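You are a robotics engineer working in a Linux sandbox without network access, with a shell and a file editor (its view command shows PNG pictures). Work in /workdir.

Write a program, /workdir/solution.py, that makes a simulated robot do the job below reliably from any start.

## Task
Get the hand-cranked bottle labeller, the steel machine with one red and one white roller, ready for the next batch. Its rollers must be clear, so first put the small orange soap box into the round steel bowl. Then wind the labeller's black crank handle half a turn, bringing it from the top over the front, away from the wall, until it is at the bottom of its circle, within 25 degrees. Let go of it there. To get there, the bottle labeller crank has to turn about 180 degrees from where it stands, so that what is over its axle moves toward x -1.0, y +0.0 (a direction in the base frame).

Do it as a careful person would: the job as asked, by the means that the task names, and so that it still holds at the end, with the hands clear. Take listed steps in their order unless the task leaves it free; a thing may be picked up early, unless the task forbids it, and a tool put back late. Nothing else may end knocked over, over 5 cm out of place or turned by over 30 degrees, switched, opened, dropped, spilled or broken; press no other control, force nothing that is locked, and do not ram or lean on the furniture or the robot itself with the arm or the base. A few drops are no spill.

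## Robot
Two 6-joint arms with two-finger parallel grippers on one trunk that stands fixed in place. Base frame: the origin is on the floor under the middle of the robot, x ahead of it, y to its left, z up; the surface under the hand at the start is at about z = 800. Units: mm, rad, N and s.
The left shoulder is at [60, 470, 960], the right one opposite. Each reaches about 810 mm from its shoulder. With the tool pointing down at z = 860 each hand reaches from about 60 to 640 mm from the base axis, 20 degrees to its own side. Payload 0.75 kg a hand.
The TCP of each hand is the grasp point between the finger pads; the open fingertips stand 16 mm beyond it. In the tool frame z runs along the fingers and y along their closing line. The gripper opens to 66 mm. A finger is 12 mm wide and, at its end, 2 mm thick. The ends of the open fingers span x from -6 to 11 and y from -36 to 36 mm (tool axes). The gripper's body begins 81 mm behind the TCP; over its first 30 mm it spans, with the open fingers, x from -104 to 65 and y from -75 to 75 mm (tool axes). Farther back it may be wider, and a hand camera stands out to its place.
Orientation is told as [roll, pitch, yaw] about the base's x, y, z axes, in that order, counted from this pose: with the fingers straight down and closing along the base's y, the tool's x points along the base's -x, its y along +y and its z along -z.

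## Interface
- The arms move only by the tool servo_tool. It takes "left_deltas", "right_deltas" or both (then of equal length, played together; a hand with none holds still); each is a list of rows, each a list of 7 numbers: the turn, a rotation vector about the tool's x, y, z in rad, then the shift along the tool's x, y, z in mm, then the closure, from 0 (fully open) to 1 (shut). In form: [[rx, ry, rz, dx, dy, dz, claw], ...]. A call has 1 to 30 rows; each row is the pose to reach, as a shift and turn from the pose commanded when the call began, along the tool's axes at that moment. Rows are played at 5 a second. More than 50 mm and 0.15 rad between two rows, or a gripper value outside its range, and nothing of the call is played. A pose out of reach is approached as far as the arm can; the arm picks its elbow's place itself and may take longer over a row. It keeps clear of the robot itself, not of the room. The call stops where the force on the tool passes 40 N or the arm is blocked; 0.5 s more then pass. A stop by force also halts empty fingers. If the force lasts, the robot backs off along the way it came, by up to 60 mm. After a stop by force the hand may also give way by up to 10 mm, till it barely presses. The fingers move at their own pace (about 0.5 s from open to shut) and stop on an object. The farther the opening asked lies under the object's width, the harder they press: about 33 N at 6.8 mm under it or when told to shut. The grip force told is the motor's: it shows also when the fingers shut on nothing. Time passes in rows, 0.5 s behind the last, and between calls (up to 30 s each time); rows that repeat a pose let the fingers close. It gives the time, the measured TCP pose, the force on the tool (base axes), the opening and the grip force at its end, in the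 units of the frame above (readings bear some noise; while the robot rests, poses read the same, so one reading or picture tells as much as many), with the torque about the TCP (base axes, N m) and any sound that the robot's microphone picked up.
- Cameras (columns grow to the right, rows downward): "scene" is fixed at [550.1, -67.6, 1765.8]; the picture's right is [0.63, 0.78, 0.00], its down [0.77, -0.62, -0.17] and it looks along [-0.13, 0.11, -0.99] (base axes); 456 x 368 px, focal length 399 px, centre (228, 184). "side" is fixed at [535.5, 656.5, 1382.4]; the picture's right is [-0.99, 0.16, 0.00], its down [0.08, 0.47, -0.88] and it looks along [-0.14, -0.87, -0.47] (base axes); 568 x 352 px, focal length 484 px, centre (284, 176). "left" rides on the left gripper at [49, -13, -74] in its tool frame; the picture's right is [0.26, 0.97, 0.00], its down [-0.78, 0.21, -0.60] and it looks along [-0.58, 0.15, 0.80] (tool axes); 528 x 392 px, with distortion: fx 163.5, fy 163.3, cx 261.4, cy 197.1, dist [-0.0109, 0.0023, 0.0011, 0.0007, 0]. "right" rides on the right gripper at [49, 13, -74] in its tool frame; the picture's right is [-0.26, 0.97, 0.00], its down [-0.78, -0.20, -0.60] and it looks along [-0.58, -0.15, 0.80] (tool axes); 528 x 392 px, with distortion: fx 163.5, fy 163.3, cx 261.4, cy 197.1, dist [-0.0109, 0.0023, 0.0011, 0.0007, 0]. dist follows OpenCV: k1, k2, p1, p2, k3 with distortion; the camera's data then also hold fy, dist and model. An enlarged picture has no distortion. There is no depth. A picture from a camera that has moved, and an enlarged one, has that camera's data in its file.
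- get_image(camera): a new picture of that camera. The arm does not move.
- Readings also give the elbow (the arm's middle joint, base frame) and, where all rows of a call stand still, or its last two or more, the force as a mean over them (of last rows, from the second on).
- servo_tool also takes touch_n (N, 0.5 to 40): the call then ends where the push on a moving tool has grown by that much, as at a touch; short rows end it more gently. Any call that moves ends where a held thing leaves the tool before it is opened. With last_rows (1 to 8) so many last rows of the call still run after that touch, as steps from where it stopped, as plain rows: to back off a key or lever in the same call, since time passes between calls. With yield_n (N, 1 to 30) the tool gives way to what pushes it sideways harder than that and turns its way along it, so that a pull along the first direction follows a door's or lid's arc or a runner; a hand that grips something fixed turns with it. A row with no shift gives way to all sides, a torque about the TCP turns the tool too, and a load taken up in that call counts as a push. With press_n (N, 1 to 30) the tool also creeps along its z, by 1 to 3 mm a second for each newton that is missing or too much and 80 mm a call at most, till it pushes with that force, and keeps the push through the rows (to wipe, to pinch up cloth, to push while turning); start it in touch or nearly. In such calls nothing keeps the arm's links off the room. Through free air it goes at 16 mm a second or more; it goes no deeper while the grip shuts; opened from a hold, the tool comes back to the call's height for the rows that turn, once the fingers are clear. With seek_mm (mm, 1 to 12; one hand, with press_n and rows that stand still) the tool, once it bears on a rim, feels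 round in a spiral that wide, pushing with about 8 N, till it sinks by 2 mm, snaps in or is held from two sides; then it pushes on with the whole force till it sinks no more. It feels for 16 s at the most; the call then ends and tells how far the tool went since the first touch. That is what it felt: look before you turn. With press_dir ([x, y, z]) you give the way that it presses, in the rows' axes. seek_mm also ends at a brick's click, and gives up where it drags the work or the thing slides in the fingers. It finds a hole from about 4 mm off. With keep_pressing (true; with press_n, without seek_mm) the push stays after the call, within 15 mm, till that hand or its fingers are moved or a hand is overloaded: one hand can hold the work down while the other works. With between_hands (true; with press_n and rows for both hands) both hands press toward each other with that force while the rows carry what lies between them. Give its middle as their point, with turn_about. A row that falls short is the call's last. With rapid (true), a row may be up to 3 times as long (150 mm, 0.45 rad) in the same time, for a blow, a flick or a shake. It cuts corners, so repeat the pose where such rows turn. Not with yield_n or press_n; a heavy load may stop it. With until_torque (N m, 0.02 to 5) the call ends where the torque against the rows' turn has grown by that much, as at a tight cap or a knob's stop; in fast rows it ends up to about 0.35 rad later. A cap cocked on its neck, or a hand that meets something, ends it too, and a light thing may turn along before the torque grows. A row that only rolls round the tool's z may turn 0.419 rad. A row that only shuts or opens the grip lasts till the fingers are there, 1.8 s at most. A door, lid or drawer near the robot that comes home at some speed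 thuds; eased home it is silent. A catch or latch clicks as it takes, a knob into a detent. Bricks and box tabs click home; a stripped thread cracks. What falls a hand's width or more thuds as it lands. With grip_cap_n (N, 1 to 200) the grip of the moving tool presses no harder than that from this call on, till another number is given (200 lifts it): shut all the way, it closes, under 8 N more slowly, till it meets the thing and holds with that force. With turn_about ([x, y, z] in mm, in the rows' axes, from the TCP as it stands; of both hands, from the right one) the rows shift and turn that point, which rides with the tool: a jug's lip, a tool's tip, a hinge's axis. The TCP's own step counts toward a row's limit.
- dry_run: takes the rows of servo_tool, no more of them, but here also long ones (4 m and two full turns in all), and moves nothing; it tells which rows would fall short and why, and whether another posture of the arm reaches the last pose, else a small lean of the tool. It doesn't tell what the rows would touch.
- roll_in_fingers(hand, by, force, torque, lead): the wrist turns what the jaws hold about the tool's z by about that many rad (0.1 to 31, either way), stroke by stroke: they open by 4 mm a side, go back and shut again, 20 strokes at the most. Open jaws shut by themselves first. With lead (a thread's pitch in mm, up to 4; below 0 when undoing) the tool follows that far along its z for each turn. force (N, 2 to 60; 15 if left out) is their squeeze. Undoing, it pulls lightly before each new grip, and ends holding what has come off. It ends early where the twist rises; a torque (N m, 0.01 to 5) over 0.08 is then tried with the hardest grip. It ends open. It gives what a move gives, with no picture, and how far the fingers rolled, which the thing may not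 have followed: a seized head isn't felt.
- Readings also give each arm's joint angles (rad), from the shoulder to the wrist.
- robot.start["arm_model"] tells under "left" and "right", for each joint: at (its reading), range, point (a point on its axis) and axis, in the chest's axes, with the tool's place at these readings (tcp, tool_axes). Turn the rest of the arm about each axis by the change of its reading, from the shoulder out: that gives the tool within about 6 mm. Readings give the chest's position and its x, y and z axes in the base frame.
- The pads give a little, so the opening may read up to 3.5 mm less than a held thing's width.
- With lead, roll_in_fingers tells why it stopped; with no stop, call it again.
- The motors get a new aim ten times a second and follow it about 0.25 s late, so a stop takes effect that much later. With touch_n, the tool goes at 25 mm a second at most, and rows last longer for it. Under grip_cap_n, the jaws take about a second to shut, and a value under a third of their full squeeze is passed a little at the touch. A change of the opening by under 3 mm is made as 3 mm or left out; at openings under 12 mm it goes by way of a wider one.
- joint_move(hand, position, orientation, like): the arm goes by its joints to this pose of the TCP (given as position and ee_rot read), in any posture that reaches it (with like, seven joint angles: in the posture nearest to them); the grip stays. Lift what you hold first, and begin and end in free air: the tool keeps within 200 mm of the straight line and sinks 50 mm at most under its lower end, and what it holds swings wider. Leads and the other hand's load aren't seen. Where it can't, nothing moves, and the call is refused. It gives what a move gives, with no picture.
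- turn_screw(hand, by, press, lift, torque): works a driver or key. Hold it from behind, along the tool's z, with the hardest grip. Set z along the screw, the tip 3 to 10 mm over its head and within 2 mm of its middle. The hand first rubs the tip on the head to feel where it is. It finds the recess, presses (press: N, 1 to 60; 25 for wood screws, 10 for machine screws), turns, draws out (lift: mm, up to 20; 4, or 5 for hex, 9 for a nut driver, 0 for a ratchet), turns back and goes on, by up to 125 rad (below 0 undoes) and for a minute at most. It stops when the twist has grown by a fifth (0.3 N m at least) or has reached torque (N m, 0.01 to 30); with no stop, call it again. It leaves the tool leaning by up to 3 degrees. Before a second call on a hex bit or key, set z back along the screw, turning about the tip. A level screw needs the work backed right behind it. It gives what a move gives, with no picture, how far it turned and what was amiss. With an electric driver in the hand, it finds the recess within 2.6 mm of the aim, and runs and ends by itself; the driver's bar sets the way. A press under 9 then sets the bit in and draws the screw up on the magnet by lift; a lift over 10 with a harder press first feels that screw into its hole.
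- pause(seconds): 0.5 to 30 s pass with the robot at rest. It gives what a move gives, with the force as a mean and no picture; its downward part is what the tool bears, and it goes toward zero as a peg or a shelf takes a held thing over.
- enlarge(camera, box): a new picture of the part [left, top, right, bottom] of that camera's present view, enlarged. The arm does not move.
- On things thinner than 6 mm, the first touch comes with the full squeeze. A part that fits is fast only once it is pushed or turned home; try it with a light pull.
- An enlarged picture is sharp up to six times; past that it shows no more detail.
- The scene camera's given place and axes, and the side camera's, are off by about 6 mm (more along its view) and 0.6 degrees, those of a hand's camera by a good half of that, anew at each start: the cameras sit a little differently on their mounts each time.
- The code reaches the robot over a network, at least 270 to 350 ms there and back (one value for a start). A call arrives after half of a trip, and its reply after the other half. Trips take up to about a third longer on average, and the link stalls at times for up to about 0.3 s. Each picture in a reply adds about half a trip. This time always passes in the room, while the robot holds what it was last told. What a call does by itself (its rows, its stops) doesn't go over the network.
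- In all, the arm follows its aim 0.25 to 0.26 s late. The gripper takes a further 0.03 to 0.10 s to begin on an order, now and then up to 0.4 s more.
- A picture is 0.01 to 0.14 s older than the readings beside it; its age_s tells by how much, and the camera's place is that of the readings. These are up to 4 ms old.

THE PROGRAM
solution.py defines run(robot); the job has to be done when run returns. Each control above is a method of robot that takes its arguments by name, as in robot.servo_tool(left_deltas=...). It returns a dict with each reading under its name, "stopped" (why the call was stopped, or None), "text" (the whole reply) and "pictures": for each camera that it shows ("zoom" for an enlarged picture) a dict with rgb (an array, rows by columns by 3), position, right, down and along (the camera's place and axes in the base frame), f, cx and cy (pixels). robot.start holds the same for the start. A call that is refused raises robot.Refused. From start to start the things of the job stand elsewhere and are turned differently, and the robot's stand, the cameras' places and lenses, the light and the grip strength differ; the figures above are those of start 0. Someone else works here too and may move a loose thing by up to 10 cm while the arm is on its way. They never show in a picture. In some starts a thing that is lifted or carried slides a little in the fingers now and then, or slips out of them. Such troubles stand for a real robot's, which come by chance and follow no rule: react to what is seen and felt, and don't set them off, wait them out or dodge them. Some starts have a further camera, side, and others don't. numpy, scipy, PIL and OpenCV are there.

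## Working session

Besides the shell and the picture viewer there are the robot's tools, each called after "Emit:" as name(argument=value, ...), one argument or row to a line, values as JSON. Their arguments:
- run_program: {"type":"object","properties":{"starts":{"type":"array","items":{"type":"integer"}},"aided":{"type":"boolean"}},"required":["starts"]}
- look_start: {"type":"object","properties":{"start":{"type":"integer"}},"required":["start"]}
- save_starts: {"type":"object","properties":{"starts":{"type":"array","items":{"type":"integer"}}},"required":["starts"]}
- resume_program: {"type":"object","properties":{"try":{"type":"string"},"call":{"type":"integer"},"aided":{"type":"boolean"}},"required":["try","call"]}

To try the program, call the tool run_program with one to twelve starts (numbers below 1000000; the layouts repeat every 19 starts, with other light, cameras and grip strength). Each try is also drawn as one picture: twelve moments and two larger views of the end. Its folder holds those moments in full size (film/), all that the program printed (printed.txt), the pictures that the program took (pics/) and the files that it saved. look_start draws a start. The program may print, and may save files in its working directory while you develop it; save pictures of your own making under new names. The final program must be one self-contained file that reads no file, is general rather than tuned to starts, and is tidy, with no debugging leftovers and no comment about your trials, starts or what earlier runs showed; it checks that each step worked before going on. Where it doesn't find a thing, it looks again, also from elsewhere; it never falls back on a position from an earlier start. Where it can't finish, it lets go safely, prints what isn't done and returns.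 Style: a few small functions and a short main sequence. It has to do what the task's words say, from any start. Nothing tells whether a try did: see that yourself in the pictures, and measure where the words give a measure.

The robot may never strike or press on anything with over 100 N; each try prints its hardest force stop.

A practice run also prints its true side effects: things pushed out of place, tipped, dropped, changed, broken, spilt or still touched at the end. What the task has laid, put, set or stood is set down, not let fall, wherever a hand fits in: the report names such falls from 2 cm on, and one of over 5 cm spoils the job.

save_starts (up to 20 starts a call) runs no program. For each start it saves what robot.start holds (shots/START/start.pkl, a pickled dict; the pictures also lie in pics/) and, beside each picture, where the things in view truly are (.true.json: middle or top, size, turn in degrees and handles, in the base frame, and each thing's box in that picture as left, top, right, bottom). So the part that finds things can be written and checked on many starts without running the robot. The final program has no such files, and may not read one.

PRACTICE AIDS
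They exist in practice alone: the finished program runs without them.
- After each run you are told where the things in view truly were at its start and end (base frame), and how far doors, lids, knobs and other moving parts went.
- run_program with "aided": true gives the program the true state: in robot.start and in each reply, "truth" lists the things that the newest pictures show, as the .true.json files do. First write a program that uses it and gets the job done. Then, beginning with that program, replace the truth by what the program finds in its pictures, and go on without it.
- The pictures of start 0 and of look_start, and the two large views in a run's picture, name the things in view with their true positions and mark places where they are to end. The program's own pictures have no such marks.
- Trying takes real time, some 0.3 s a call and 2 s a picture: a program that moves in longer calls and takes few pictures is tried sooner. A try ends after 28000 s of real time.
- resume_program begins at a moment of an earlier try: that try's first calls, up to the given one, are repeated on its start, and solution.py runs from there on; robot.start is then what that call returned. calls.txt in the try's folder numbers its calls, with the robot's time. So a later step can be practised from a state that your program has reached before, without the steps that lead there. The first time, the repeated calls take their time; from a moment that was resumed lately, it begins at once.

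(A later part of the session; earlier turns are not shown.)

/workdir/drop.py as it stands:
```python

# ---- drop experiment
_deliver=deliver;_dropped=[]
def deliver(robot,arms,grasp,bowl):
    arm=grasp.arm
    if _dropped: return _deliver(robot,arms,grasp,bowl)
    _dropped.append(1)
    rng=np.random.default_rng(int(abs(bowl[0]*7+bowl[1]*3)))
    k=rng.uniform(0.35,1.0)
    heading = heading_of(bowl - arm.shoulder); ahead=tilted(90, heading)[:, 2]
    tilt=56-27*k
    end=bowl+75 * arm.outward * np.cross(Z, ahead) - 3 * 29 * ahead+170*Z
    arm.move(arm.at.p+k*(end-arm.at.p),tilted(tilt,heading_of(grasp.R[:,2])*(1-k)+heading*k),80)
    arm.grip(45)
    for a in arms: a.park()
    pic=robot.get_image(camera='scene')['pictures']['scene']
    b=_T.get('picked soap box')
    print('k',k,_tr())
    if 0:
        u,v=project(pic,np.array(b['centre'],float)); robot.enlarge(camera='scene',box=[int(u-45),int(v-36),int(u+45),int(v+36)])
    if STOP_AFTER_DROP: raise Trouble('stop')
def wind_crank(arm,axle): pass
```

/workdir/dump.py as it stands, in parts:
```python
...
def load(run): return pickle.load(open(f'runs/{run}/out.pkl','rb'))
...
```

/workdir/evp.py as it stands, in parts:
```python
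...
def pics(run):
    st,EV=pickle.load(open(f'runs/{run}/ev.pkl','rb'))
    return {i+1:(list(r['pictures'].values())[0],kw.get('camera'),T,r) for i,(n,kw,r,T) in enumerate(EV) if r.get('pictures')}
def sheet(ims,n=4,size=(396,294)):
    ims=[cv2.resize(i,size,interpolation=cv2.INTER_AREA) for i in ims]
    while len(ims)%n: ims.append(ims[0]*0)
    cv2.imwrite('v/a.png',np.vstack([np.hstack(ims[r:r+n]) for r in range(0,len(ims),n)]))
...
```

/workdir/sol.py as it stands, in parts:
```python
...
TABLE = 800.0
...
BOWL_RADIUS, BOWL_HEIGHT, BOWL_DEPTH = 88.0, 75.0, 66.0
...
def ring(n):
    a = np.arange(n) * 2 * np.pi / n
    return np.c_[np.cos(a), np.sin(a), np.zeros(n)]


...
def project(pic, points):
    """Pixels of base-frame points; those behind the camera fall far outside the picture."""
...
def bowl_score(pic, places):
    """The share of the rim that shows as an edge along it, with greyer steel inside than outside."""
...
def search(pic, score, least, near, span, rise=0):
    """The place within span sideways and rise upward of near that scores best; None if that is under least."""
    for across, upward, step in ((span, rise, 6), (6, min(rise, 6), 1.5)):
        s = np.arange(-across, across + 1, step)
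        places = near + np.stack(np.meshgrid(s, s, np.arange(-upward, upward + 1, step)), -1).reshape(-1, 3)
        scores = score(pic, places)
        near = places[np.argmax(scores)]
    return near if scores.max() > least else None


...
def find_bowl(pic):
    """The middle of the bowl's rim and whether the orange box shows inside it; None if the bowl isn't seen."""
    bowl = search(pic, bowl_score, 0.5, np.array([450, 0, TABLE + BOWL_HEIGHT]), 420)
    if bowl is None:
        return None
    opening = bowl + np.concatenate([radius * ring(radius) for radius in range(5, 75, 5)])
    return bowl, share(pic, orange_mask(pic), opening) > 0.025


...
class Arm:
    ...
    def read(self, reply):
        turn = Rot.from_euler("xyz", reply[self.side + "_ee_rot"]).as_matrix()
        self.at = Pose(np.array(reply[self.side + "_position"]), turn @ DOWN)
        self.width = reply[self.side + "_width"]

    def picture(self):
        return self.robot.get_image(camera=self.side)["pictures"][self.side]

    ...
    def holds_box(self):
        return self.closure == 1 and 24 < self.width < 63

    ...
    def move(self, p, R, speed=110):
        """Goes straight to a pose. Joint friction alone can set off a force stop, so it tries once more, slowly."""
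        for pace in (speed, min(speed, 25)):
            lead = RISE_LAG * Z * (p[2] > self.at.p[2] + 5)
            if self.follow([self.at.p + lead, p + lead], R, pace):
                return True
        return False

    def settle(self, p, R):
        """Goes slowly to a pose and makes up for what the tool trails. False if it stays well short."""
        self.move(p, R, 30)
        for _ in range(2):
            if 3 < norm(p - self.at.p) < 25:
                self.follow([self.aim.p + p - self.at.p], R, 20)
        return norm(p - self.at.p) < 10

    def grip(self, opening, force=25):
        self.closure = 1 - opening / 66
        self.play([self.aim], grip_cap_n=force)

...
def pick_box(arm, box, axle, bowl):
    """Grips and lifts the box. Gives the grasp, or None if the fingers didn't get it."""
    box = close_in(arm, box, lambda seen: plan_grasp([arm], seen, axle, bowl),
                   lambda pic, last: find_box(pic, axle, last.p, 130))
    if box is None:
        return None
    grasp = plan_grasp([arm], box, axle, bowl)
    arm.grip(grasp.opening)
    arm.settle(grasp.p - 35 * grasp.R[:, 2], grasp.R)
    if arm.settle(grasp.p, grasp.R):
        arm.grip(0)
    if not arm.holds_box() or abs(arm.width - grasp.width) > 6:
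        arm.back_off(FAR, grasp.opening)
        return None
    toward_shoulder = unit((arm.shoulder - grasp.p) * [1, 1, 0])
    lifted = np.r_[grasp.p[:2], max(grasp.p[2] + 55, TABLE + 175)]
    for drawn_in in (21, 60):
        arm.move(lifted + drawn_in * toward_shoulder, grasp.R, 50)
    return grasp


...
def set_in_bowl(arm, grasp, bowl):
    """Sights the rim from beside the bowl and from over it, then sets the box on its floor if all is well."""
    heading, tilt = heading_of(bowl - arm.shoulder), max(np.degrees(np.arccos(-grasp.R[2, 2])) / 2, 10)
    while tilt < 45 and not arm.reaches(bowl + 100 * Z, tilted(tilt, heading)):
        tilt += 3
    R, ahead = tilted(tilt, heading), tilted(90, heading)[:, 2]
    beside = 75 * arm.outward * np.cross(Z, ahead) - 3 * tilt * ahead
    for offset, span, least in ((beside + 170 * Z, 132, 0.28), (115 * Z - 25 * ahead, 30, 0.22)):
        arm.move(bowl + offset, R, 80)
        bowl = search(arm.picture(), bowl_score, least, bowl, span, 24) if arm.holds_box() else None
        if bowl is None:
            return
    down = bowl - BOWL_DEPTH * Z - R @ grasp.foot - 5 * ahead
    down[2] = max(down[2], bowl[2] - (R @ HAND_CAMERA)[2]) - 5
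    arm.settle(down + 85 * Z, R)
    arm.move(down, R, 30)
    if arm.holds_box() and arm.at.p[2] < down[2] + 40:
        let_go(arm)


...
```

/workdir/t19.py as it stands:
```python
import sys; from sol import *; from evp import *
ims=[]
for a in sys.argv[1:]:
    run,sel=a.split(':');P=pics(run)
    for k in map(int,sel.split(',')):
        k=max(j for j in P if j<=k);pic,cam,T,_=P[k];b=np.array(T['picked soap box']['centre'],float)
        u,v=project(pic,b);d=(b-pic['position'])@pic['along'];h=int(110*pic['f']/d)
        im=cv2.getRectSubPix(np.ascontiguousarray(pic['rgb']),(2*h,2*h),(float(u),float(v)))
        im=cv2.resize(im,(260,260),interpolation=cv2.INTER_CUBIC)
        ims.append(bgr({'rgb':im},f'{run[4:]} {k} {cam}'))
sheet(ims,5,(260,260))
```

```bash
cd /workdir && for r in 12 6; do echo == $r; awk -F'[ ]' '{n=($1=="#")?$2:$1; if(n>=21 && n<=58) print}' runs/018_start$r/log.txt | sed 's/ crank.*//; s/ c -*0.0//' | cut -c1-130; done
```

```text
== 12
21 r 40.8 [ 304. -326. 1090.] lag [-4. -4.  2.] F [11.  6.  4.] w 66 
23 l 42.4 [ 303.  329. 1070.] lag [-3.  1. -0.] F [ 6. -3.  4.] w 66 
24 r 43.4 [ 300. -329. 1069.] lag [-0. -1.  1.] F [12.  7.  7.] w 66 
# 25 search [414. -28. 875.] box [354, -219, 833] 23.0 96
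# 26 find_box [ 358. -218.  820.] box [354, -219, 833] 23.0 96
27 r 49.3 [ 346. -223.  921.] lag [ 1.  1. -4.] F [-6. -7.  2.] w 66 
# 28 find_box [ 359. -217.  823.] box [354, -219, 833] 23.0 96
29 r 53.4 [ 354. -218.  891.] lag [-2. -3. -6.] F [1. 2. 7.] w 66 
# 30 find_box [ 357. -218.  828.] box [354, -219, 833] 23.0 96
31 r 56.6 [ 353. -218.  890.] lag [-1. -3. -5.] F [0. 0. 6.] w 66 
32 r 58.4 [ 354. -217.  876.] lag [-2. -3. -6.] F [3. 2. 7.] w 66 
33 r 59.7 [ 352. -219.  870.] lag [-1. -3. -7.] F [2. 3. 6.] w 66 
34 r 62.1 [ 365. -212.  863.] lag [ -8.  -6. -28.] F [-11. -12.  33.] w 66 
35 r 63.6 [ 363. -213.  864.] lag [ 2.  0. -2.] F [-11.  -9.  -1.] w 66 
36 r 64.6 [ 363. -212.  865.] lag [ 2.  0. -2.] F [-10.  -8.  -0.] w 66 
37 r 67.9 [ 352. -220.  965.] lag [ 0.  3. 11.] F [  1.  -0. -10.] w 66 
# 37 pick_box None box [357, -217, 832] 23.0 96
38 l 68.9 [ 302.  329. 1071.] lag [-2.  1. -1.] F [ 2. -1. -0.] w 66 
39 r 70.4 [ 346. -224. 1000.] lag [ 1.  2. 12.] F [  0.  -0. -10.] w 66 
40 r 72.6 [ 302. -330. 1087.] lag [-2. -0.  5.] F [ 6.  5. -3.] w 66 
# 41 search [414. -28. 875.] box [357, -217, 832] 23.0 96
# 42 find_box [ 360. -215.  820.] box [357, -217, 832] 23.0 96
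43 r 78.6 [ 348. -218.  924.] lag [ 0. -1. -8.] F [2. 0. 7.] w 66 
# 44 find_box [ 362. -216.  822.] box [357, -217, 832] 23.0 96
45 r 82.9 [ 356. -217.  889.] lag [-0. -3. -6.] F [2. 2. 7.] w 66 
# 46 find_box [ 359. -216.  827.] box [357, -217, 832] 23.0 96
47 r 85.9 [ 355. -217.  888.] lag [-0. -3. -5.] F [1. 1. 6.] w 66 
48 r 87.8 [ 356. -215.  875.] lag [-1. -3. -7.] F [4. 2. 6.] w 66 
49 r 89.0 [ 355. -216.  869.] lag [-1. -4. -8.] F [2. 1. 6.] w 66 
50 r 91.4 [ 368. -210.  862.] lag [ -8.  -6. -29.] F [-12. -12.  34.] w 66 
51 r 93.1 [ 367. -209.  864.] lag [ 1. -1. -2.] F [-10.  -9.  -0.] w 66 
52 r 94.1 [ 367. -209.  865.] lag [ 1. -1. -2.] F [-9. -9. -0.] w 66 
53 r 97.4 [ 355. -215.  964.] lag [ 0.  1. 11.] F [ 0.  0. -9.] w 66 
# 53 pick_box None box [363, -213, 831] 23.0 96
54 l 98.4 [ 302.  330. 1071.] lag [-2.  0. -1.] F [1. 0. 0.] w 66 
55 r 99.9 [ 351. -218. 1001.] lag [-1.  1. 11.] F [ 1. -1. -8.] w 66 
56 r 101.9 [ 303. -329. 1088.] lag [-3. -1.  4.] F [11.  7.  5.] w 66 
# 57 search [414. -28. 875.] box [363, -213, 831] 23.0 96
# 58 find_box [ 367. -211.  820.] box [363, -213, 831] 23.0 96
== 6
22 l 41.1 [ 301.  331. 1070.] lag [-1. -1.  0.] F [ 6. -4.  3.] w 66 
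23 r 42.2 [ 302. -330. 1068.] lag [-2.  0.  2.] F [11.  5.  6.] w 66 
# 24 search [458. -36. 875.] box [388, -150, 816] -21.0 90
# 25 find_box [ 381. -142.  820.] box [388, -150, 816] -21.0 90
26 r 48.0 [ 338. -131.  918.] lag [ 2.  4. -3.] F [ -8. -12.   0.] w 66 
# 27 find_box [ 413. -162.  807.] box [388, -150, 816] -21.0 90
28 r 51.5 [ 383. -149.  904.] lag [ 1. -3. -6.] F [0. 3. 6.] w 66 
# 29 find_box [ 408. -160.  810.] box [388, -150, 816] -21.0 90
30 r 55.7 [ 394. -153.  876.] lag [-1. -3. -6.] F [-2. -1.  4.] w 66 
# 31 find_box [ 402. -159.  810.] box [388, -150, 816] -21.0 90
32 r 59.3 [ 394. -153.  874.] lag [-1. -3. -5.] F [-3. -2.  3.] w 66 
33 r 61.1 [ 394. -156.  855.] lag [ 1. -1. -4.] F [-9. -8.  4.] w 66 
34 r 62.4 [ 396. -156.  851.] lag [ 1. -1. -5.] F [-6. -4.  4.] w 66 
35 r 64.6 [ 404. -155.  823.] lag [-2. -4. -6.] F [1. 2. 5.] w 66 
36 r 65.8 [ 404. -157.  819.] lag [-3. -6. -9.] F [ 6.  9. 14.] w 66 
37 r 66.8 [ 403. -157.  820.] lag [ -4.  -8. -12.] F [ 7.  9. 15.] w 66 
38 r 68.6 [ 403. -158.  820.] lag [ -3.  -6. -12.] F [-2.  1. 13.] w 60 
39 r 71.7 [ 395. -166.  880.] lag [ -8.  -7. 117.] F [-2. -3. -2.] w 0 stopped in row 10 (right hand): the held thing left the too
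40 r 77.4 [ 387. -174.  983.] lag [ 0.  1. 14.] F [ 0. -1. -9.] w 0 
41 r 79.4 [ 359. -199.  968.] lag [-1.  0.  6.] F [12. 13.  2.] w 0 
# 41 pick_box  box [379, -157, 816] -22.0 90
42 r 82.9 [ 485. -116. 1071.] lag [ 2.  1. -4.] F [-23. -17. -13.] w 0 
# 42 set_in_bowl None box [379, -157, 816] -22.0 90
43 r 84.3 [ 485. -116. 1071.] lag [ 2.  0. -4.] F [-15. -11.  -9.] w 66 
44 r 87.4 [ 302. -328. 1066.] lag [-2. -2.  4.] F [12.  8.  5.] w 66 
45 l 88.4 [ 300.  331. 1069.] lag [-0. -1.  1.] F [ 2. -1.  0.] w 66 
46 r 89.5 [ 301. -329. 1066.] lag [-1. -1.  4.] F [10.  7.  4.] w 66 
# 47 search [384.   9. 875.] box [379, -157, 816] -22.0 90
# 48 find_box [ 371. -149.  820.] box [379, -157, 816] -22.0 90
49 r 95.2 [ 380. -157.  918.] lag [ 2.  4. -2.] F [ -9. -11.  -1.] w 66 
# 50 find_box [ 395. -171.  805.] box [379, -157, 816] -22.0 90
51 r 98.8 [ 382. -166.  900.] lag [ 1. -1.  1.] F [6. 8. 2.] w 66 
# 52 find_box [ 391. -169.  808.] box [379, -157, 816] -22.0 90
53 r 102.3 [ 385. -165.  876.] lag [-1. -2. -7.] F [2. 3. 6.] w 66 
# 54 find_box [ 390. -167.  807.] box [379, -157, 816] -22.0 90
55 r 105.7 [ 385. -166.  875.] lag [-1. -1. -6.] F [-1.  1.  6.] w 66 
56 r 107.8 [ 388. -163.  856.] lag [-3. -2. -7.] F [2. 2. 6.] w 66 
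57 r 109.2 [ 385. -164.  849.] lag [-3. -3. -7.] F [3. 2. 7.] w 66 
58 r 111.6 [ 391. -154.  842.] lag [ -1. -13. -27.] F [-8. -1. 27.] w 66 
```

```bash
cd /workdir && python - <<'E'
s=open('sol.py').read()
s=s.replace('''    arm.settle(grasp.p - 35 * grasp.R[:, 2], grasp.R)
    if arm.settle(grasp.p, grasp.R):
        arm.grip(0)
''','''    for aside in (0, 5, -5):
        p = grasp.p + aside * grasp.R[:, 1]
        arm.settle(p - 35 * grasp.R[:, 2], grasp.R)
        if arm.settle(p, grasp.R):
            arm.grip(0)
            break
''')
s=s.replace('''"""Grips and lifts the box. Gives the grasp, or None if the fingers didn't get it."""''','''"""Grips and lifts the box, trying a little aside if a finger lands on it. Gives the grasp, or None."""''')
open('sol.py','w').write(s)
E
(cat sol.py dev.py drop.py; echo "STOP_AFTER_DROP=False") > solution.py; python -c "import sol"
```

```text
(no output)
```

Emit:
run_program(
  starts=[12,3,4,7,15,18],
  aided=true,
)

```text
start 12: the program ran to its end; ended at 231 s after 107 calls; force stops 3, the hardest at 40 N; side effects: picked soap was dropped, not set down; picked soap box was let fall 19 cm into its place; picture: runs/019_start12/film.png
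truly, at the start (base frame, mm): picked soap box middle [628.0, -30.0, 917.0], turned 180.0 degrees; steel wash bowl middle [414.0, -34.0, 838.0], turned 30.0 degrees; bottle labeller crank middle [648.0, -1.0, 886.0], turned to 0.0 degrees (shut 0.0, open 360.0); unstamped soap bar middle [310.0, -207.0, 812.0], turned -90.0 degrees; unstamped soap bar middle [310.0, -292.0, 812.0], turned -90.0 degrees; unstamped soap bar middle [310.0, -377.0, 812.0], turned -90.0 degrees; bottle labeller idle roller middle [608.0, -30.0, 875.0], turned to 9.6 degrees (shut 0.0, open 360.0); soap stamping press handle middle [681.0, -250.0, 973.0], turned to -0.0 degrees (shut 0.0, open 40.0)
truly, at the end (base frame, mm): picked soap box middle [353.0, -216.0, 829.0], turned -10.0 degrees; steel wash bowl middle [414.0, -34.0, 838.0], turned 30.0 degrees; bottle labeller crank middle [648.0, -1.0, 886.0], turned to -0.0 degrees (shut 0.0, open 360.0); unstamped soap bar middle [310.0, -377.0, 812.0], turned -90.0 degrees; unstamped soap bar middle [310.0, -292.0, 812.0], turned -90.0 degrees; unstamped soap bar middle [290.0, -208.0, 812.0], turned -100.0 degrees; coaster blank middle [310.0, -517.0, 803.0], turned -90.0 degrees; soap stamping press handle middle [681.0, -250.0, 973.0], turned to -0.0 degrees (shut 0.0, open 40.0); coaster blank middle [310.0, -627.0, 803.0], turned -90.0 degrees; coaster heat press handle middle [692.0, -460.0, 959.0], turned to -0.0 degrees (shut 0.0, open 40.0)
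truly, parts that move: bottle labeller crank turns from 0 (shut) to 360 (open) degrees: 0 at the start, 0 to 0 on the way, -0 at the end; bottle labeller idle roller turns from 0 (shut) to 360 (open) degrees: 9.6 at the start, 9.6 to 11.9 on the way, 11.9 at the end; soap stamping press handle turns from 0 (shut) to 40 (open) degrees: -0 at the start, -0 to -0 on the way, -0 at the end; coaster heat press handle turns from 0 (shut) to 40 (open) degrees: -0 at the start, -0 to -0 on the way, -0 at the end; coaster heat press power switch turns from -7 (shut) to 7 (open) degrees: -7 at the start, -7 to -7 on the way, -7 at the end
k 0.9961740939927883 box [365, -203, 830] -1.0 90 crank -0.0
Not done: put the soap box into the bowl; wind the crank to the bottom. Reason: the soap box could not be brought into the bowl.

start 3: the program ran to its end; ended at 106 s after 55 calls; force stops 0; side effects: picked soap box was let fall 3 cm into its place; picture: runs/019_start3/film.png
truly, at the start (base frame, mm): picked soap box middle [678.0, -80.0, 917.0], turned -180.0 degrees; steel wash bowl middle [510.0, 10.0, 838.0], turned -56.0 degrees; bottle labeller crank middle [698.0, -51.0, 886.0], turned to 0.0 degrees (shut 0.0, open 360.0); unstamped soap bar middle [360.0, -178.0, 812.0], turned -90.0 degrees; unstamped soap bar middle [360.0, -263.0, 812.0], turned -90.0 degrees; unstamped soap bar middle [360.0, -348.0, 812.0], turned -90.0 degrees; bottle labeller idle roller middle [658.0, -80.0, 875.0], turned to 9.6 degrees (shut 0.0, open 360.0)
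truly, at the end (base frame, mm): picked soap box middle [503.0, 6.0, 825.0], turned -128.0 degrees; steel wash bowl middle [510.0, 10.0, 838.0], turned -56.0 degrees; bottle labeller crank middle [698.0, -51.0, 886.0], turned to -0.0 degrees (shut 0.0, open 360.0); unstamped soap bar middle [360.0, -348.0, 812.0], turned -90.0 degrees; unstamped soap bar middle [360.0, -263.0, 812.0], turned -90.0 degrees; unstamped soap bar middle [360.0, -178.0, 812.0], turned -90.0 degrees; coaster blank middle [360.0, -488.0, 803.0], turned -90.0 degrees; coaster blank middle [360.0, -598.0, 803.0], turned -90.0 degrees; soap stamping press handle middle [731.0, -300.0, 973.0], turned to -0.0 degrees (shut 0.0, open 40.0)
truly, parts that move: bottle labeller crank turns from 0 (shut) to 360 (open) degrees: 0 at the start, 0 to 0 on the way, -0 at the end; bottle labeller idle roller turns from 0 (shut) to 360 (open) degrees: 9.6 at the start, 9.6 to 10 on the way, 10 at the end; soap stamping press handle turns from 0 (shut) to 40 (open) degrees: -0 at the start, -0 to -0 on the way, -0 at the end; coaster heat press handle turns from 0 (shut) to 40 (open) degrees: -0 at the start, -0 to -0 on the way, -0 at the end
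k 0.9215057712814614 box [543, -198, 816] -178.0 90 crank -0.0
Done: the soap box is in the bowl and the crank handle is at the bottom.

start 4: the program ran to its end; ended at 103 s after 53 calls; force stops 0; side effects: none; picture: runs/019_start4/film.png
truly, at the start (base frame, mm): picked soap box middle [678.0, -80.0, 917.0], turned 180.0 degrees; steel wash bowl middle [426.0, -50.0, 838.0], turned 9.0 degrees; bottle labeller crank middle [698.0, -51.0, 886.0], turned to 0.0 degrees (shut 0.0, open 360.0); unstamped soap bar middle [360.0, -255.0, 812.0], turned -90.0 degrees; unstamped soap bar middle [360.0, -340.0, 812.0], turned -90.0 degrees; unstamped soap bar middle [360.0, -425.0, 812.0], turned -90.0 degrees; bottle labeller idle roller middle [658.0, -80.0, 875.0], turned to 9.6 degrees (shut 0.0, open 360.0); soap stamping press handle middle [731.0, -300.0, 973.0], turned to -0.0 degrees (shut 0.0, open 40.0)
truly, at the end (base frame, mm): picked soap box middle [494.0, -48.0, 839.0], turned -131.0 degrees; steel wash bowl middle [485.0, -21.0, 838.0], turned 9.0 degrees; bottle labeller crank middle [698.0, -51.0, 886.0], turned to 0.0 degrees (shut 0.0, open 360.0); unstamped soap bar middle [360.0, -340.0, 812.0], turned -90.0 degrees; unstamped soap bar middle [360.0, -255.0, 812.0], turned -90.0 degrees; unstamped soap bar middle [360.0, -425.0, 812.0], turned -90.0 degrees; coaster blank middle [360.0, -565.0, 803.0], turned -90.0 degrees; coaster blank middle [360.0, -675.0, 803.0], turned -90.0 degrees; soap stamping press handle middle [731.0, -300.0, 973.0], turned to -0.0 degrees (shut 0.0, open 40.0)
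truly, parts that move: bottle labeller crank turns from 0 (shut) to 360 (open) degrees: 0 at the start, 0 to 0 on the way, 0 at the end; bottle labeller idle roller turns from 0 (shut) to 360 (open) degrees: 9.6 at the start, 9.6 to 17.2 on the way, 17.2 at the end; soap stamping press handle turns from 0 (shut) to 40 (open) degrees: -0 at the start, -0 to -0 on the way, -0 at the end; coaster heat press handle turns from 0 (shut) to 40 (open) degrees: -0 at the start, -0 to -0 on the way, -0 at the end
k 0.6197119016612499 box [509, -154, 830] -150.0 0 crank 0.0
Done: the soap box is in the bowl and the crank handle is at the bottom.

start 7: the program ran to its end; ended at 115 s after 58 calls; force stops 0; side effects: none; picture: runs/019_start7/film.png
truly, at the start (base frame, mm): picked soap box middle [678.0, -80.0, 917.0], turned -180.0 degrees; steel wash bowl middle [406.0, -26.0, 838.0], turned 172.0 degrees; bottle labeller crank middle [698.0, -51.0, 886.0], turned to 0.0 degrees (shut 0.0, open 360.0); unstamped soap bar middle [303.0, -210.0, 812.0], turned -90.0 degrees; unstamped soap bar middle [303.0, -295.0, 812.0], turned -90.0 degrees; unstamped soap bar middle [303.0, -380.0, 812.0], turned -90.0 degrees; bottle labeller idle roller middle [658.0, -80.0, 875.0], turned to 9.6 degrees (shut 0.0, open 360.0)
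truly, at the end (base frame, mm): picked soap box middle [444.0, -31.0, 839.0], turned 49.0 degrees; steel wash bowl middle [406.0, -26.0, 838.0], turned 172.0 degrees; bottle labeller crank middle [698.0, -51.0, 886.0], turned to -0.0 degrees (shut 0.0, open 360.0); unstamped soap bar middle [303.0, -295.0, 812.0], turned -90.0 degrees; unstamped soap bar middle [303.0, -380.0, 812.0], turned -90.0 degrees; unstamped soap bar middle [303.0, -210.0, 812.0], turned -90.0 degrees; coaster blank middle [303.0, -520.0, 803.0], turned -90.0 degrees; coaster blank middle [303.0, -630.0, 803.0], turned -90.0 degrees; soap stamping press handle middle [731.0, -300.0, 973.0], turned to -0.0 degrees (shut 0.0, open 40.0)
truly, parts that move: bottle labeller crank turns from 0 (shut) to 360 (open) degrees: 0 at the start, 0 to 0 on the way, -0 at the end; bottle labeller idle roller turns from 0 (shut) to 360 (open) degrees: 9.6 at the start, 9.6 to 9.8 on the way, 9.7 at the end; soap stamping press handle turns from 0 (shut) to 40 (open) degrees: -0 at the start, -0 to -0 on the way, -0 at the end; coaster heat press handle turns from 0 (shut) to 40 (open) degrees: -0 at the start, -0 to -0 on the way, -0 at the end; room light switch rocker turns from -7 (shut) to 7 (open) degrees: 7 at the start, 7 to 7 on the way, 7 at the end; coaster heat press power switch turns from -7 (shut) to 7 (open) degrees: -7 at the start, -7 to -7 on the way, -7 at the end
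k 0.8965723912532871 box [387, -289, 830] 76.0 180 crank -0.0
Done: the soap box is in the bowl and the crank handle is at the bottom.

start 15: the program ran to its end; ended at 103 s after 56 calls; force stops 0; side effects: none; picture: runs/019_start15/film.png
truly, at the start (base frame, mm): picked soap box middle [678.0, -80.0, 917.0], turned 180.0 degrees; steel wash bowl middle [487.0, 20.0, 838.0], turned -179.0 degrees; bottle labeller crank middle [698.0, -51.0, 886.0], turned to 0.0 degrees (shut 0.0, open 360.0); unstamped soap bar middle [423.0, -210.0, 812.0], turned -90.0 degrees; unstamped soap bar middle [423.0, -295.0, 812.0], turned -90.0 degrees; unstamped soap bar middle [423.0, -380.0, 812.0], turned -90.0 degrees; bottle labeller idle roller middle [658.0, -80.0, 875.0], turned to 9.6 degrees (shut 0.0, open 360.0); soap stamping press handle middle [731.0, -300.0, 973.0], turned to -0.0 degrees (shut 0.0, open 40.0)
truly, at the end (base frame, mm): picked soap box middle [486.0, 6.0, 839.0], turned -131.0 degrees; steel wash bowl middle [487.0, 20.0, 838.0], turned -179.0 degrees; bottle labeller crank middle [698.0, -51.0, 886.0], turned to 0.0 degrees (shut 0.0, open 360.0); unstamped soap bar middle [423.0, -295.0, 812.0], turned -90.0 degrees; unstamped soap bar middle [423.0, -380.0, 812.0], turned -90.0 degrees; unstamped soap bar middle [423.0, -210.0, 812.0], turned -90.0 degrees; coaster blank middle [423.0, -520.0, 803.0], turned -90.0 degrees; coaster blank middle [423.0, -630.0, 803.0], turned -90.0 degrees; soap stamping press handle middle [731.0, -300.0, 973.0], turned to -0.0 degrees (shut 0.0, open 40.0)
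truly, parts that move: bottle labeller crank turns from 0 (shut) to 360 (open) degrees: 0 at the start, 0 to 0 on the way, 0 at the end; bottle labeller idle roller turns from 0 (shut) to 360 (open) degrees: 9.6 at the start, 7.2 to 9.6 on the way, 7.7 at the end; soap stamping press handle turns from 0 (shut) to 40 (open) degrees: -0 at the start, -0 to -0 on the way, -0 at the end; coaster heat press handle turns from 0 (shut) to 40 (open) degrees: -0 at the start, -0 to -0 on the way, -0 at the end; room light switch rocker turns from -7 (shut) to 7 (open) degrees: 7 at the start, 7 to 7 on the way, 7 at the end
k 0.3801645255332135 box [547, -127, 830] 158.0 0 crank 0.0
Done: the soap box is in the bowl and the crank handle is at the bottom.

start 18: the program ran to its end; ended at 104 s after 56 calls; force stops 0; side effects: none; picture: runs/019_start18/film.png
truly, at the start (base frame, mm): picked soap box middle [678.0, -80.0, 917.0], turned 180.0 degrees; steel wash bowl middle [482.0, -72.0, 838.0], turned 28.0 degrees; bottle labeller crank middle [698.0, -51.0, 886.0], turned to 0.0 degrees (shut 0.0, open 360.0); unstamped soap bar middle [360.0, -245.0, 812.0], turned -90.0 degrees; unstamped soap bar middle [360.0, -330.0, 812.0], turned -90.0 degrees; unstamped soap bar middle [360.0, -415.0, 812.0], turned -90.0 degrees; bottle labeller idle roller middle [658.0, -80.0, 875.0], turned to 9.6 degrees (shut 0.0, open 360.0)
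truly, at the end (base frame, mm): picked soap box middle [464.0, -76.0, 825.0], turned -138.0 degrees; steel wash bowl middle [475.0, -70.0, 838.0], turned 27.0 degrees; bottle labeller crank middle [698.0, -51.0, 886.0], turned to -0.0 degrees (shut 0.0, open 360.0); unstamped soap bar middle [360.0, -330.0, 812.0], turned -90.0 degrees; unstamped soap bar middle [360.0, -245.0, 812.0], turned -90.0 degrees; unstamped soap bar middle [360.0, -415.0, 812.0], turned -90.0 degrees; coaster blank middle [360.0, -555.0, 803.0], turned -90.0 degrees; coaster blank middle [360.0, -665.0, 803.0], turned -90.0 degrees; soap stamping press handle middle [731.0, -300.0, 973.0], turned to -0.0 degrees (shut 0.0, open 40.0)
truly, parts that move: bottle labeller crank turns from 0 (shut) to 360 (open) degrees: 0 at the start, 0 to 0 on the way, -0 at the end; bottle labeller idle roller turns from 0 (shut) to 360 (open) degrees: 9.6 at the start, 9.6 to 17.1 on the way, 17.1 at the end; soap stamping press handle turns from 0 (shut) to 40 (open) degrees: -0 at the start, -0 to -0 on the way, -0 at the end; coaster heat press handle turns from 0 (shut) to 40 (open) degrees: -0 at the start, -0 to -0 on the way, -0 at the end; room light switch rocker turns from -7 (shut) to 7 (open) degrees: 7 at the start, 7 to 7 on the way, 7 at the end
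k 0.3731435292823147 box [583, -166, 821] -97.0 81 crank -0.0
Done: the soap box is in the bowl and the crank handle is at the bottom.
```

```bash
cd /workdir && cat > t25.py <<'E'
import pickle,sys,numpy as np
for run in sys.argv[1:]:
    st,EV=pickle.load(open(f'runs/{run}/ev.pkl','rb'));last=None;print(run)
    for i,(n,kw,r,T) in enumerate(EV):
        b=T.get('steel wash bowl')
        if b and (last is None or np.linalg.norm(np.subtract(b['centre'],last))>3):
            j=max(k for k in range(i) if 'right_position' in EV[k][2]) if i>2 else i
            print(' ',i+1,n,kw.get('camera'),r.get('t'),b['centre'],b['yaw'],'hand',EV[j][2].get('right_position'))
        if b: last=b['centre']
E
python t25.py 019_start4 018_start6 019_start7 014_start17; grep "^#" runs/019_start4/log.txt | cut -c1-90;  grep "^#" runs/019_start7/log.txt | tail -n 12| cut -c1-90
```

```text
019_start4
  1 get_image scene None [426.0, -50.0, 838.0] 9.0 hand None
  28 servo_tool None 52.8 [487.0, -27.0, 838.0] 8.0 hand [502.8, -171.3, 946.2]
  33 servo_tool None 61.3 [486.0, -24.0, 838.0] 9.0 hand [525.0, -141.6, 888.2]
  34 servo_tool None 62.8 [485.0, -21.0, 838.0] 9.0 hand [531.1, -139.2, 862.1]
018_start6
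  1 get_image scene None [466.0, -44.0, 838.0] 81.0 hand None
  26 servo_tool None 48.0 [416.0, -15.0, 838.0] 81.0 hand [301.5, -330.3, 1067.9]
  27 get_image right None [393.0, -2.0, 838.0] 81.0 hand [338.4, -131.2, 918.0]
019_start7
  1 get_image scene None [406.0, -26.0, 838.0] 172.0 hand None
014_start17
  1 get_image scene None [389.0, 7.0, 838.0] 2.0 hand None
  29 servo_tool None 56.3 [360.0, -1.0, 838.0] 2.0 hand [453.1, -117.9, 946.9]
# 1 search [702. -82. 875.] box [678, -80, 917] 180.0 2 crank 0.0
# 4 search [429. -58. 875.] box [678, -80, 917] 180.0 2 crank 0.0
# 5 find_box [684. -89. 917.] box [678, -80, 917] 180.0 2 crank 0.0
# 7 find_box [680. -71. 919.] box [678, -80, 917] 180.0 2 crank 0.0
# 9 find_box [678. -72. 920.] box [678, -80, 917] 180.0 2 crank 0.0
# 15 pick_box  box [628, -110, 967] -179.0 2 crank 0.0
# 24 search [429. -58. 875.] box [509, -154, 830] -150.0 0 crank 0.0
# 25 find_box [ 514. -164.  834.] box [509, -154, 830] -150.0 0 crank 0.0
# 27 find_box [ 508. -152.  828.] box [509, -154, 830] -150.0 0 crank 0.0
# 29 find_box [ 507. -151.  833.] box [509, -154, 830] -150.0 0 crank 0.0
# 37 pick_box  box [460, -187, 938] -150.0 3 crank 0.0
# 39 search [483. -16. 858.] box [451, -152, 1045] -130.0 2 crank 0.0
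# 41 search [513. -26. 842.] box [453, -57, 950] -130.0 2 crank 0.0
# 46 let_go None box [494, -48, 839] -131.0 0 crank 0.0
# 46 set_in_bowl None box [494, -48, 839] -131.0 0 crank 0.0
# 51 search [489. -30. 875.] box [494, -48, 839] -131.0 0 crank 0.0
# 11 find_box [682. -65. 928.] box [678, -80, 917] -180.0 2 crank 0.0
# 19 pick_box  box [629, -112, 968] 179.0 2 crank -0.0
# 28 search [399. -27. 875.] box [387, -289, 830] 76.0 180 crank -0.0
# 29 find_box [ 377. -287.  834.] box [387, -289, 830] 76.0 180 crank -0.0
# 31 find_box [ 391. -298.  825.] box [387, -289, 830] 76.0 180 crank -0.0
# 33 find_box [ 387. -295.  826.] box [387, -289, 830] 76.0 180 crank -0.0
# 41 pick_box  box [335, -313, 958] 78.0 178 crank -0.0
# 43 search [417. -40. 874.] box [440, -94, 1052] 53.0 177 crank -0.0
# 45 search [444. -33. 844.] box [402, -57, 960] 52.0 176 crank -0.0
# 51 let_go None box [444, -31, 839] 49.0 180 crank -0.0
# 51 set_in_bowl None box [444, -31, 839] 49.0 180 crank -0.0
# 56 search [399. -26. 875.] box [444, -31, 839] 49.0 180 crank -0.0
```

```bash
cd /workdir && cat > t26.py <<'E'
import glob,pickle,re,os; from sol import *; from evp import pics
np.set_printoptions(precision=0,suppress=True,linewidth=170)
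def looks():
    out=[]
    for d in sorted(glob.glob('runs/0*/log.txt')):
        run=d.split('/')[1]
        if run[:3]<'009' or run[:3] in ('011','013'): continue
        P=pics(run);ref=None;n=0;prev=None
        for l in open(d):
            m=re.match(r'# (\d+) search (None|\[(.*?)\])',l)
            if not m: continue
            k=int(m[1]);n+=1
            if k not in P or n==1: continue
            p=np.array(m[3].split(),float) if m[3] else None
            if P[k][1]=='scene': ref=prev=p;j=0;continue
            T=P[k][2].get('steel wash bowl')
            if T: ref=np.array(T['centre'])*[1,1,0]+[0,0,875]
            if P[k][0]['position'][0]<560 and prev is not None: out.append((f'{run} {k}',j,P[k][0],ref,prev,p))
            j+=1;prev=p
    return out
if __name__=='__main__':
    L=looks();pickle.dump(L,open('bowl.pkl','wb'))
    for j in (0,1):
        A=np.array([l[5]-l[3] for l in L if l[1]==j and l[5] is not None]);print(j,len(A));print(np.percentile(A,[0,5,25,50,75,95,100],axis=0))
    for l in L:
        if l[5] is not None and (abs(l[5][2]-875)>14 or norm(l[5]-l[3])>25): print(l[0],l[1],l[5]-l[3])
E
python t26.py
```

```text
0 55
[[-11. -22. -27.]
 [ -8. -17. -20.]
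 [ -2.  -4.  -1.]
 [  1.  -1.   9.]
 [  7.   4.  17.]
 [ 13.  10.  25.]
 [ 30.  17.  29.]]
1 55
[[-14. -16. -33.]
 [-10. -11. -13.]
 [ -6.  -6.  -5.]
 [  0.   5.   1.]
 [  3.  10.   6.]
 [ 17.  20.  11.]
 [ 38.  24.  17.]]
009_start1 17 0 [ 3. -1. 19.]
009_start3 18 0 [ 0.  0. 24.]
010_start1010 18 0 [ 4.  3. 15.]
010_start404 18 0 [10. -2. 17.]
010_start606 16 0 [ -6. -14.  17.]
012_start13 59 0 [ 1.  7. 24.]
014_start3 38 0 [ 2. -4. 29.]
014_start3 40 1 [-6.  8. 17.]
015_start101 17 0 [ 11. -18. -19.]
015_start123456 17 0 [ 1.  8. 19.]
015_start2001 17 0 [  9. -18. -21.]
015_start4003 22 0 [ 0.  1. 17.]
015_start5004 16 0 [  5. -22. -19.]
015_start9008 16 0 [ 7. 17. 15.]
016_start11111 17 0 [30. -4. 18.]
016_start11111 19 1 [21. 14.  3.]
016_start22222 19 0 [ 0. 10. 15.]
016_start33333 19 0 [ -6.  -3. -18.]
016_start4003 25 0 [ 0.  2. 19.]
016_start44444 20 0 [-1. 10. 25.]
016_start55555 18 0 [ 11.  -1. -24.]
016_start6005 18 0 [ 2. -2. 17.]
016_start88888 19 0 [ 12.  -9. -27.]
017_start33333 18 0 [ -6.  -7. -15.]
017_start4003 19 0 [ 2.  4. 15.]
017_start44444 19 0 [ 0. 10. 25.]
018_start13 41 0 [ 1.  8. 21.]
018_start16 42 1 [  2.   5. -19.]
018_start2 41 0 [ 7.  8. 17.]
018_start9 42 0 [-11.  -3.  21.]
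019_start3 41 0 [ 2. -2. 29.]
019_start4 39 0 [ -2.   5. -17.]
019_start4 41 1 [ 28.  -5. -33.]
019_start7 45 1 [ 38.  -7. -31.]
```

```bash
cd /workdir && cat > t27.py <<'E'
import pickle,sys; from sol import *; from evp import *
L=pickle.load(open('bowl.pkl','rb'));ims=[]
for name,j,pic,ref,prev,p in L:
    if name in sys.argv[1:]:
        im=pic['rgb'].copy()
        best=search(pic,bowl_score,-1,ref,24,6)
        for q,c in ((p,(255,0,0)),(best,(0,255,0))):
            for u,v in project(pic,q+BOWL_RADIUS*ring(48)): cv2.circle(im,(int(round(u)),int(round(v))),1,c,-1)
        print(name,p-ref,bowl_score(pic,p[None]),best-ref,bowl_score(pic,best[None]))
        ims.append(bgr({'rgb':im},name))
sheet(ims,3,(528,392))
E
python t27.py "019_start4 41" "019_start7 45" "018_start16 42" "016_start11111 19" "019_start7 43" "016_start88888 19"
```

```text
016_start11111 19 [21. 14.  3.] [0.43547561] [21.  13.5  3. ] [0.4363839]
016_start88888 19 [ 12.  -9. -27.] [0.48869203] [ 13.5 -25.5 -12. ] [0.40598135]
018_start16 42 [  2.   5. -19.] [0.34319219] [ 4.5 -6.  -9. ] [0.4389424]
019_start4 41 [ 28.  -5. -33.] [0.29794953] [-6.   3.  -4.5] [0.30753847]
019_start7 43 [ 11. -14.  -1.] [0.58057907] [ 10.5 -13.5  -1.5] [0.60347312]
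019_start7 45 [ 38.  -7. -31.] [0.38263996] [ 4.5 -6.  -4.5] [0.44057206]
```

View /workdir/v/a.png

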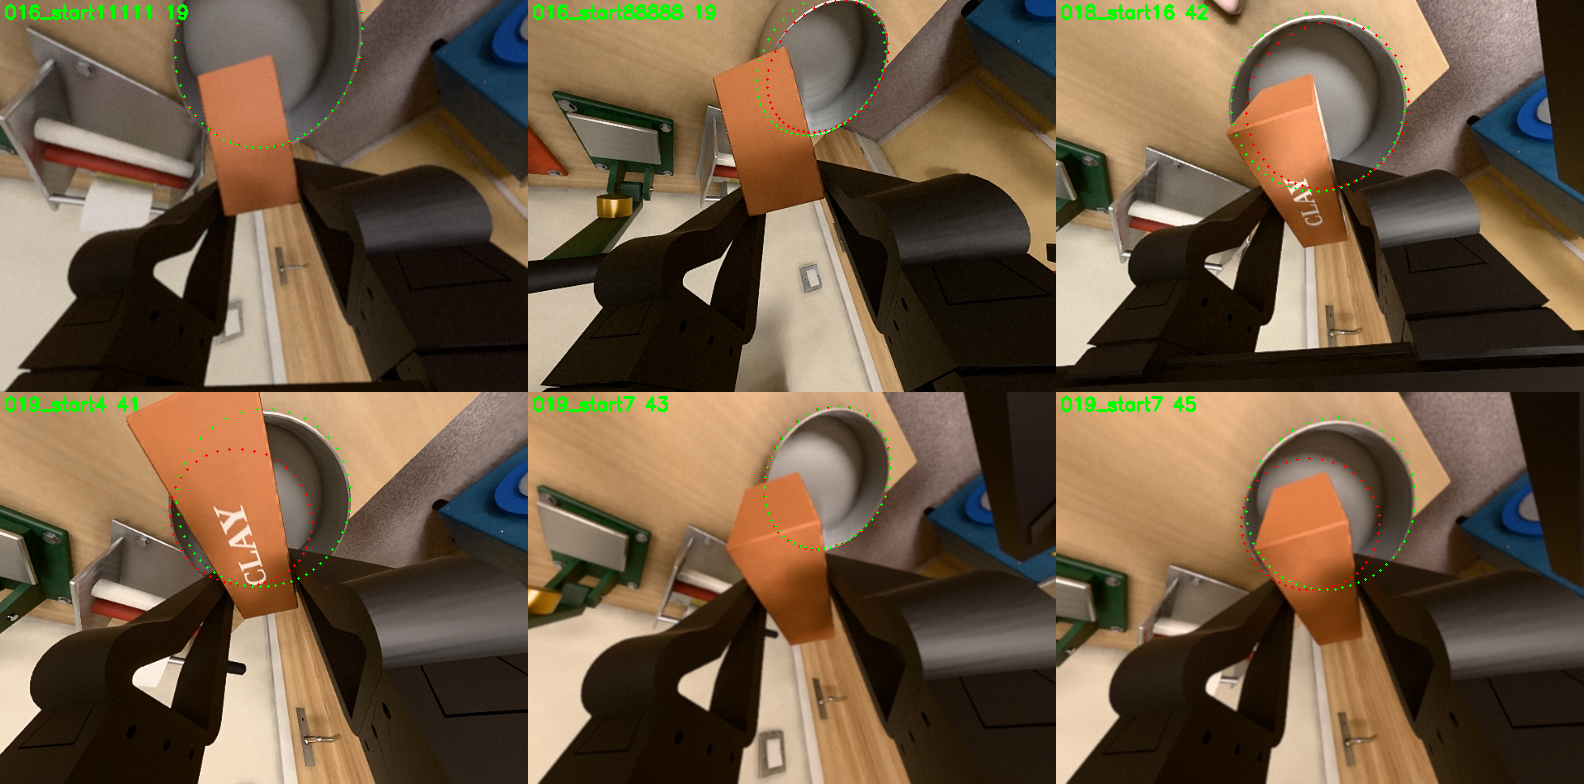

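```bash
cd /workdir && python - <<'E'
s=open('sol.py').read()
s=s.replace("for across, upward, step in ((span, rise, 6), (6, min(rise, 6), 1.5)):","for across, upward, step in ((span, rise, min(span / 12, 6)), (6, min(rise, 6), 1.5)):")
old=s[s.index("    for offset, span, least in"):s.index("        if bowl is None:\n            return\n")]
new='''    for offset, least, span, rise in ((beside + 170 * Z, 0.28, 132, 24), (115 * Z - 25 * ahead, 0.22, 36, 15)):
        near = np.r_[bowl[:2], TABLE + BOWL_HEIGHT]
        arm.move(near + offset, R, 80)
        bowl = search(arm.picture(), bowl_score, least, near, span, rise) if arm.holds_box() else None
'''
s=s.replace(old,new)
open('sol.py','w').write(s)
E
cat > t28.py <<'E'
import pickle,sys,time; from sol import *
from multiprocessing import Pool
np.set_printoptions(precision=2,suppress=True,linewidth=170)
L=[l for l in pickle.load(open('bowl.pkl','rb')) if l[1]==1]
def one(l):
    name,j,pic,ref,prev,p=l;near=np.r_[prev[:2],875];t=time.time()
    q=search(pic,bowl_score,-1,near,36,15)
    return name,np.r_[q-ref,bowl_score(pic,q[None]),norm(q-p),time.time()-t]
with Pool(2) as P: R=P.map(one,L)
print(np.percentile([r[1] for r in R],[0,5,25,50,75,95,100],axis=0))
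for r in R:
    if r[1][4]>5 or r[1][3]<.33: print(*r)
E
python t28.py
```

```text
[[-13.5  -14.5  -10.5    0.31   0.     0.14]
 [ -9.95  -9.45  -8.4    0.34   0.5    0.14]
 [ -5.    -4.5   -2.25   0.43   0.71   0.14]
 [ -0.5    4.     3.     0.46   1.58   0.14]
 [  3.5    9.25   6.     0.49   3.2    0.15]
 [ 11.3   17.    12.     0.52  14.93   0.15]
 [ 21.    21.5   16.5    0.54  48.     0.18]]
009_start11 19 [-12.    -5.     0.     0.43   7.35   0.15]
012_start0 41 [ 3.5   7.5   3.    0.44 16.08  0.14]
012_start11 41 [-4.   -6.5   3.    0.43  6.34  0.14]
014_start5 41 [-9.5  14.   -7.5   0.32  4.18  0.15]
018_start1 59 [-4.    6.   10.5   0.49  8.85  0.14]
018_start16 42 [  4.    -6.5  -10.5    0.46  14.44   0.14]
019_start3 43 [-4.    8.5  15.    0.31  3.2   0.14]
019_start4 41 [-3.5  -1.    3.    0.33 48.    0.15]
019_start7 45 [ 5.   -6.5  -3.    0.44 43.28  0.14]
```

```bash
cd /workdir && awk -F'[ ]' '{n=($1=="#")?$2:$1; if(n>=24 && n<=62) print}' runs/019_start12/log.txt | sed 's/ crank.*//; s/ c -*0.0//' | cut -c1-110; python t19.py 019_start12:26,28,30,44,46
```

```text
# 24 search [414. -28. 875.] box [365, -203, 830] -1.0 90
# 25 find_box [ 368. -200.  820.] box [365, -203, 830] -1.0 90
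26 r 47.6 [ 354. -203.  919.] lag [ 2.  3. -3.] F [-9. -9. -1.] w 66 
# 27 find_box [ 371. -204.  821.] box [365, -203, 830] -1.0 90
28 r 51.8 [ 364. -200.  889.] lag [-1. -4. -7.] F [1. 2. 6.] w 66 
# 29 find_box [ 369. -203.  824.] box [365, -203, 830] -1.0 90
30 r 55.2 [ 363. -201.  888.] lag [-0. -3. -5.] F [1. 1. 5.] w 66 
31 r 57.0 [ 365. -200.  872.] lag [-0. -3. -7.] F [1. 3. 7.] w 66 
32 r 58.3 [ 365. -201.  867.] lag [-2. -5. -9.] F [3. 5. 9.] w 66 
33 r 60.7 [ 379. -195.  863.] lag [-10.  -8. -33.] F [-4. -4. 37.] w 66 
34 r 63.4 [ 368. -198.  864.] lag [-4. -0.  2.] F [13. 11.  0.] w 66 
35 r 64.4 [ 364. -199.  864.] lag [-3.  1.  3.] F [14. 10. -0.] w 66 
36 r 66.7 [ 377. -192.  860.] lag [ -8.  -6. -30.] F [-8. -7. 34.] w 66 
37 r 69.3 [ 365. -205.  862.] lag [-0. -3.  4.] F [13. 13. -1.] w 66 
38 r 70.6 [ 365. -209.  862.] lag [-1. -2.  7.] F [11. 11. -6.] w 66 
39 r 71.6 [ 363. -210.  864.] lag [ 0. -0.  8.] F [ 9.  9. -6.] w 66 
40 r 73.8 [ 377. -203.  858.] lag [ -8.  -5. -27.] F [-6. -6. 32.] w 66 
41 r 75.3 [ 375. -203.  860.] lag [ 2.  0. -2.] F [-11. -10.  -0.] w 66 
42 r 76.3 [ 375. -203.  860.] lag [ 2.  0. -2.] F [-9. -8. -0.] w 66 
43 r 79.6 [ 362. -206.  960.] lag [ 1.  3. 11.] F [  0.   0. -10.] w 66 
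# 43 pick_box None box [350, -215, 830] -6.0 90
44 l 80.6 [ 300.  330. 1070.] lag [-0.  0. -0.] F [ 2. -1.  0.] w 66 
45 r 82.1 [ 357. -208. 1002.] lag [-1.  2. 10.] F [ 1.  0. -9.] w 66 
46 r 84.1 [ 305. -326. 1089.] lag [-5. -4.  3.] F [11.  7.  5.] w 66 
# 47 search [414. -28. 875.] box [350, -215, 830] -6.0 90
# 48 find_box [ 352. -214.  820.] box [350, -215, 830] -6.0 90
49 r 89.8 [ 340. -214.  923.] lag [-1.  2. -7.] F [-2. -3.  5.] w 66 
# 50 find_box [ 357. -216.  820.] box [350, -215, 830] -6.0 90
51 r 93.8 [ 350. -213.  889.] lag [-1. -3. -7.] F [2. 3. 7.] w 66 
# 52 find_box [ 354. -215.  823.] box [350, -215, 830] -6.0 90
53 r 97.3 [ 349. -214.  887.] lag [-0. -2. -6.] F [0. 0. 6.] w 66 
54 r 99.1 [ 350. -212.  872.] lag [-2. -3. -7.] F [2. 3. 7.] w 66 
55 r 100.3 [ 350. -214.  868.] lag [ -3.  -5. -10.] F [ 5.  6. 12.] w 66 
56 r 101.4 [ 350. -214.  868.] lag [ -4.  -6. -12.] F [ 7.  9. 19.] w 66 
57 r 104.2 [ 363. -209.  865.] lag [ -9.  -6. -34.] F [ 0. -1. -0.] w 66 stopped in row 9 (right hand): the fo
58 r 106.9 [ 364. -209.  864.] lag [-10.  -7. -34.] F [6. 6. 5.] w 66 stopped in row 8 (right hand): the force
59 r 108.4 [ 351. -212.  866.] lag [-1.  2. -1.] F [-6. -7. -1.] w 66 
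60 r 110.8 [ 364. -206.  863.] lag [ -9.  -4. -33.] F [-1. -2. -2.] w 66 stopped in row 7 (right hand): the fo
61 r 113.1 [ 364. -206.  862.] lag [-10.  -4. -32.] F [-8. -8. 37.] w 66 
62 r 116.4 [ 357. -218.  890.] lag [ -9.  -2. -25.] F [12. 12. -1.] w 66 
```

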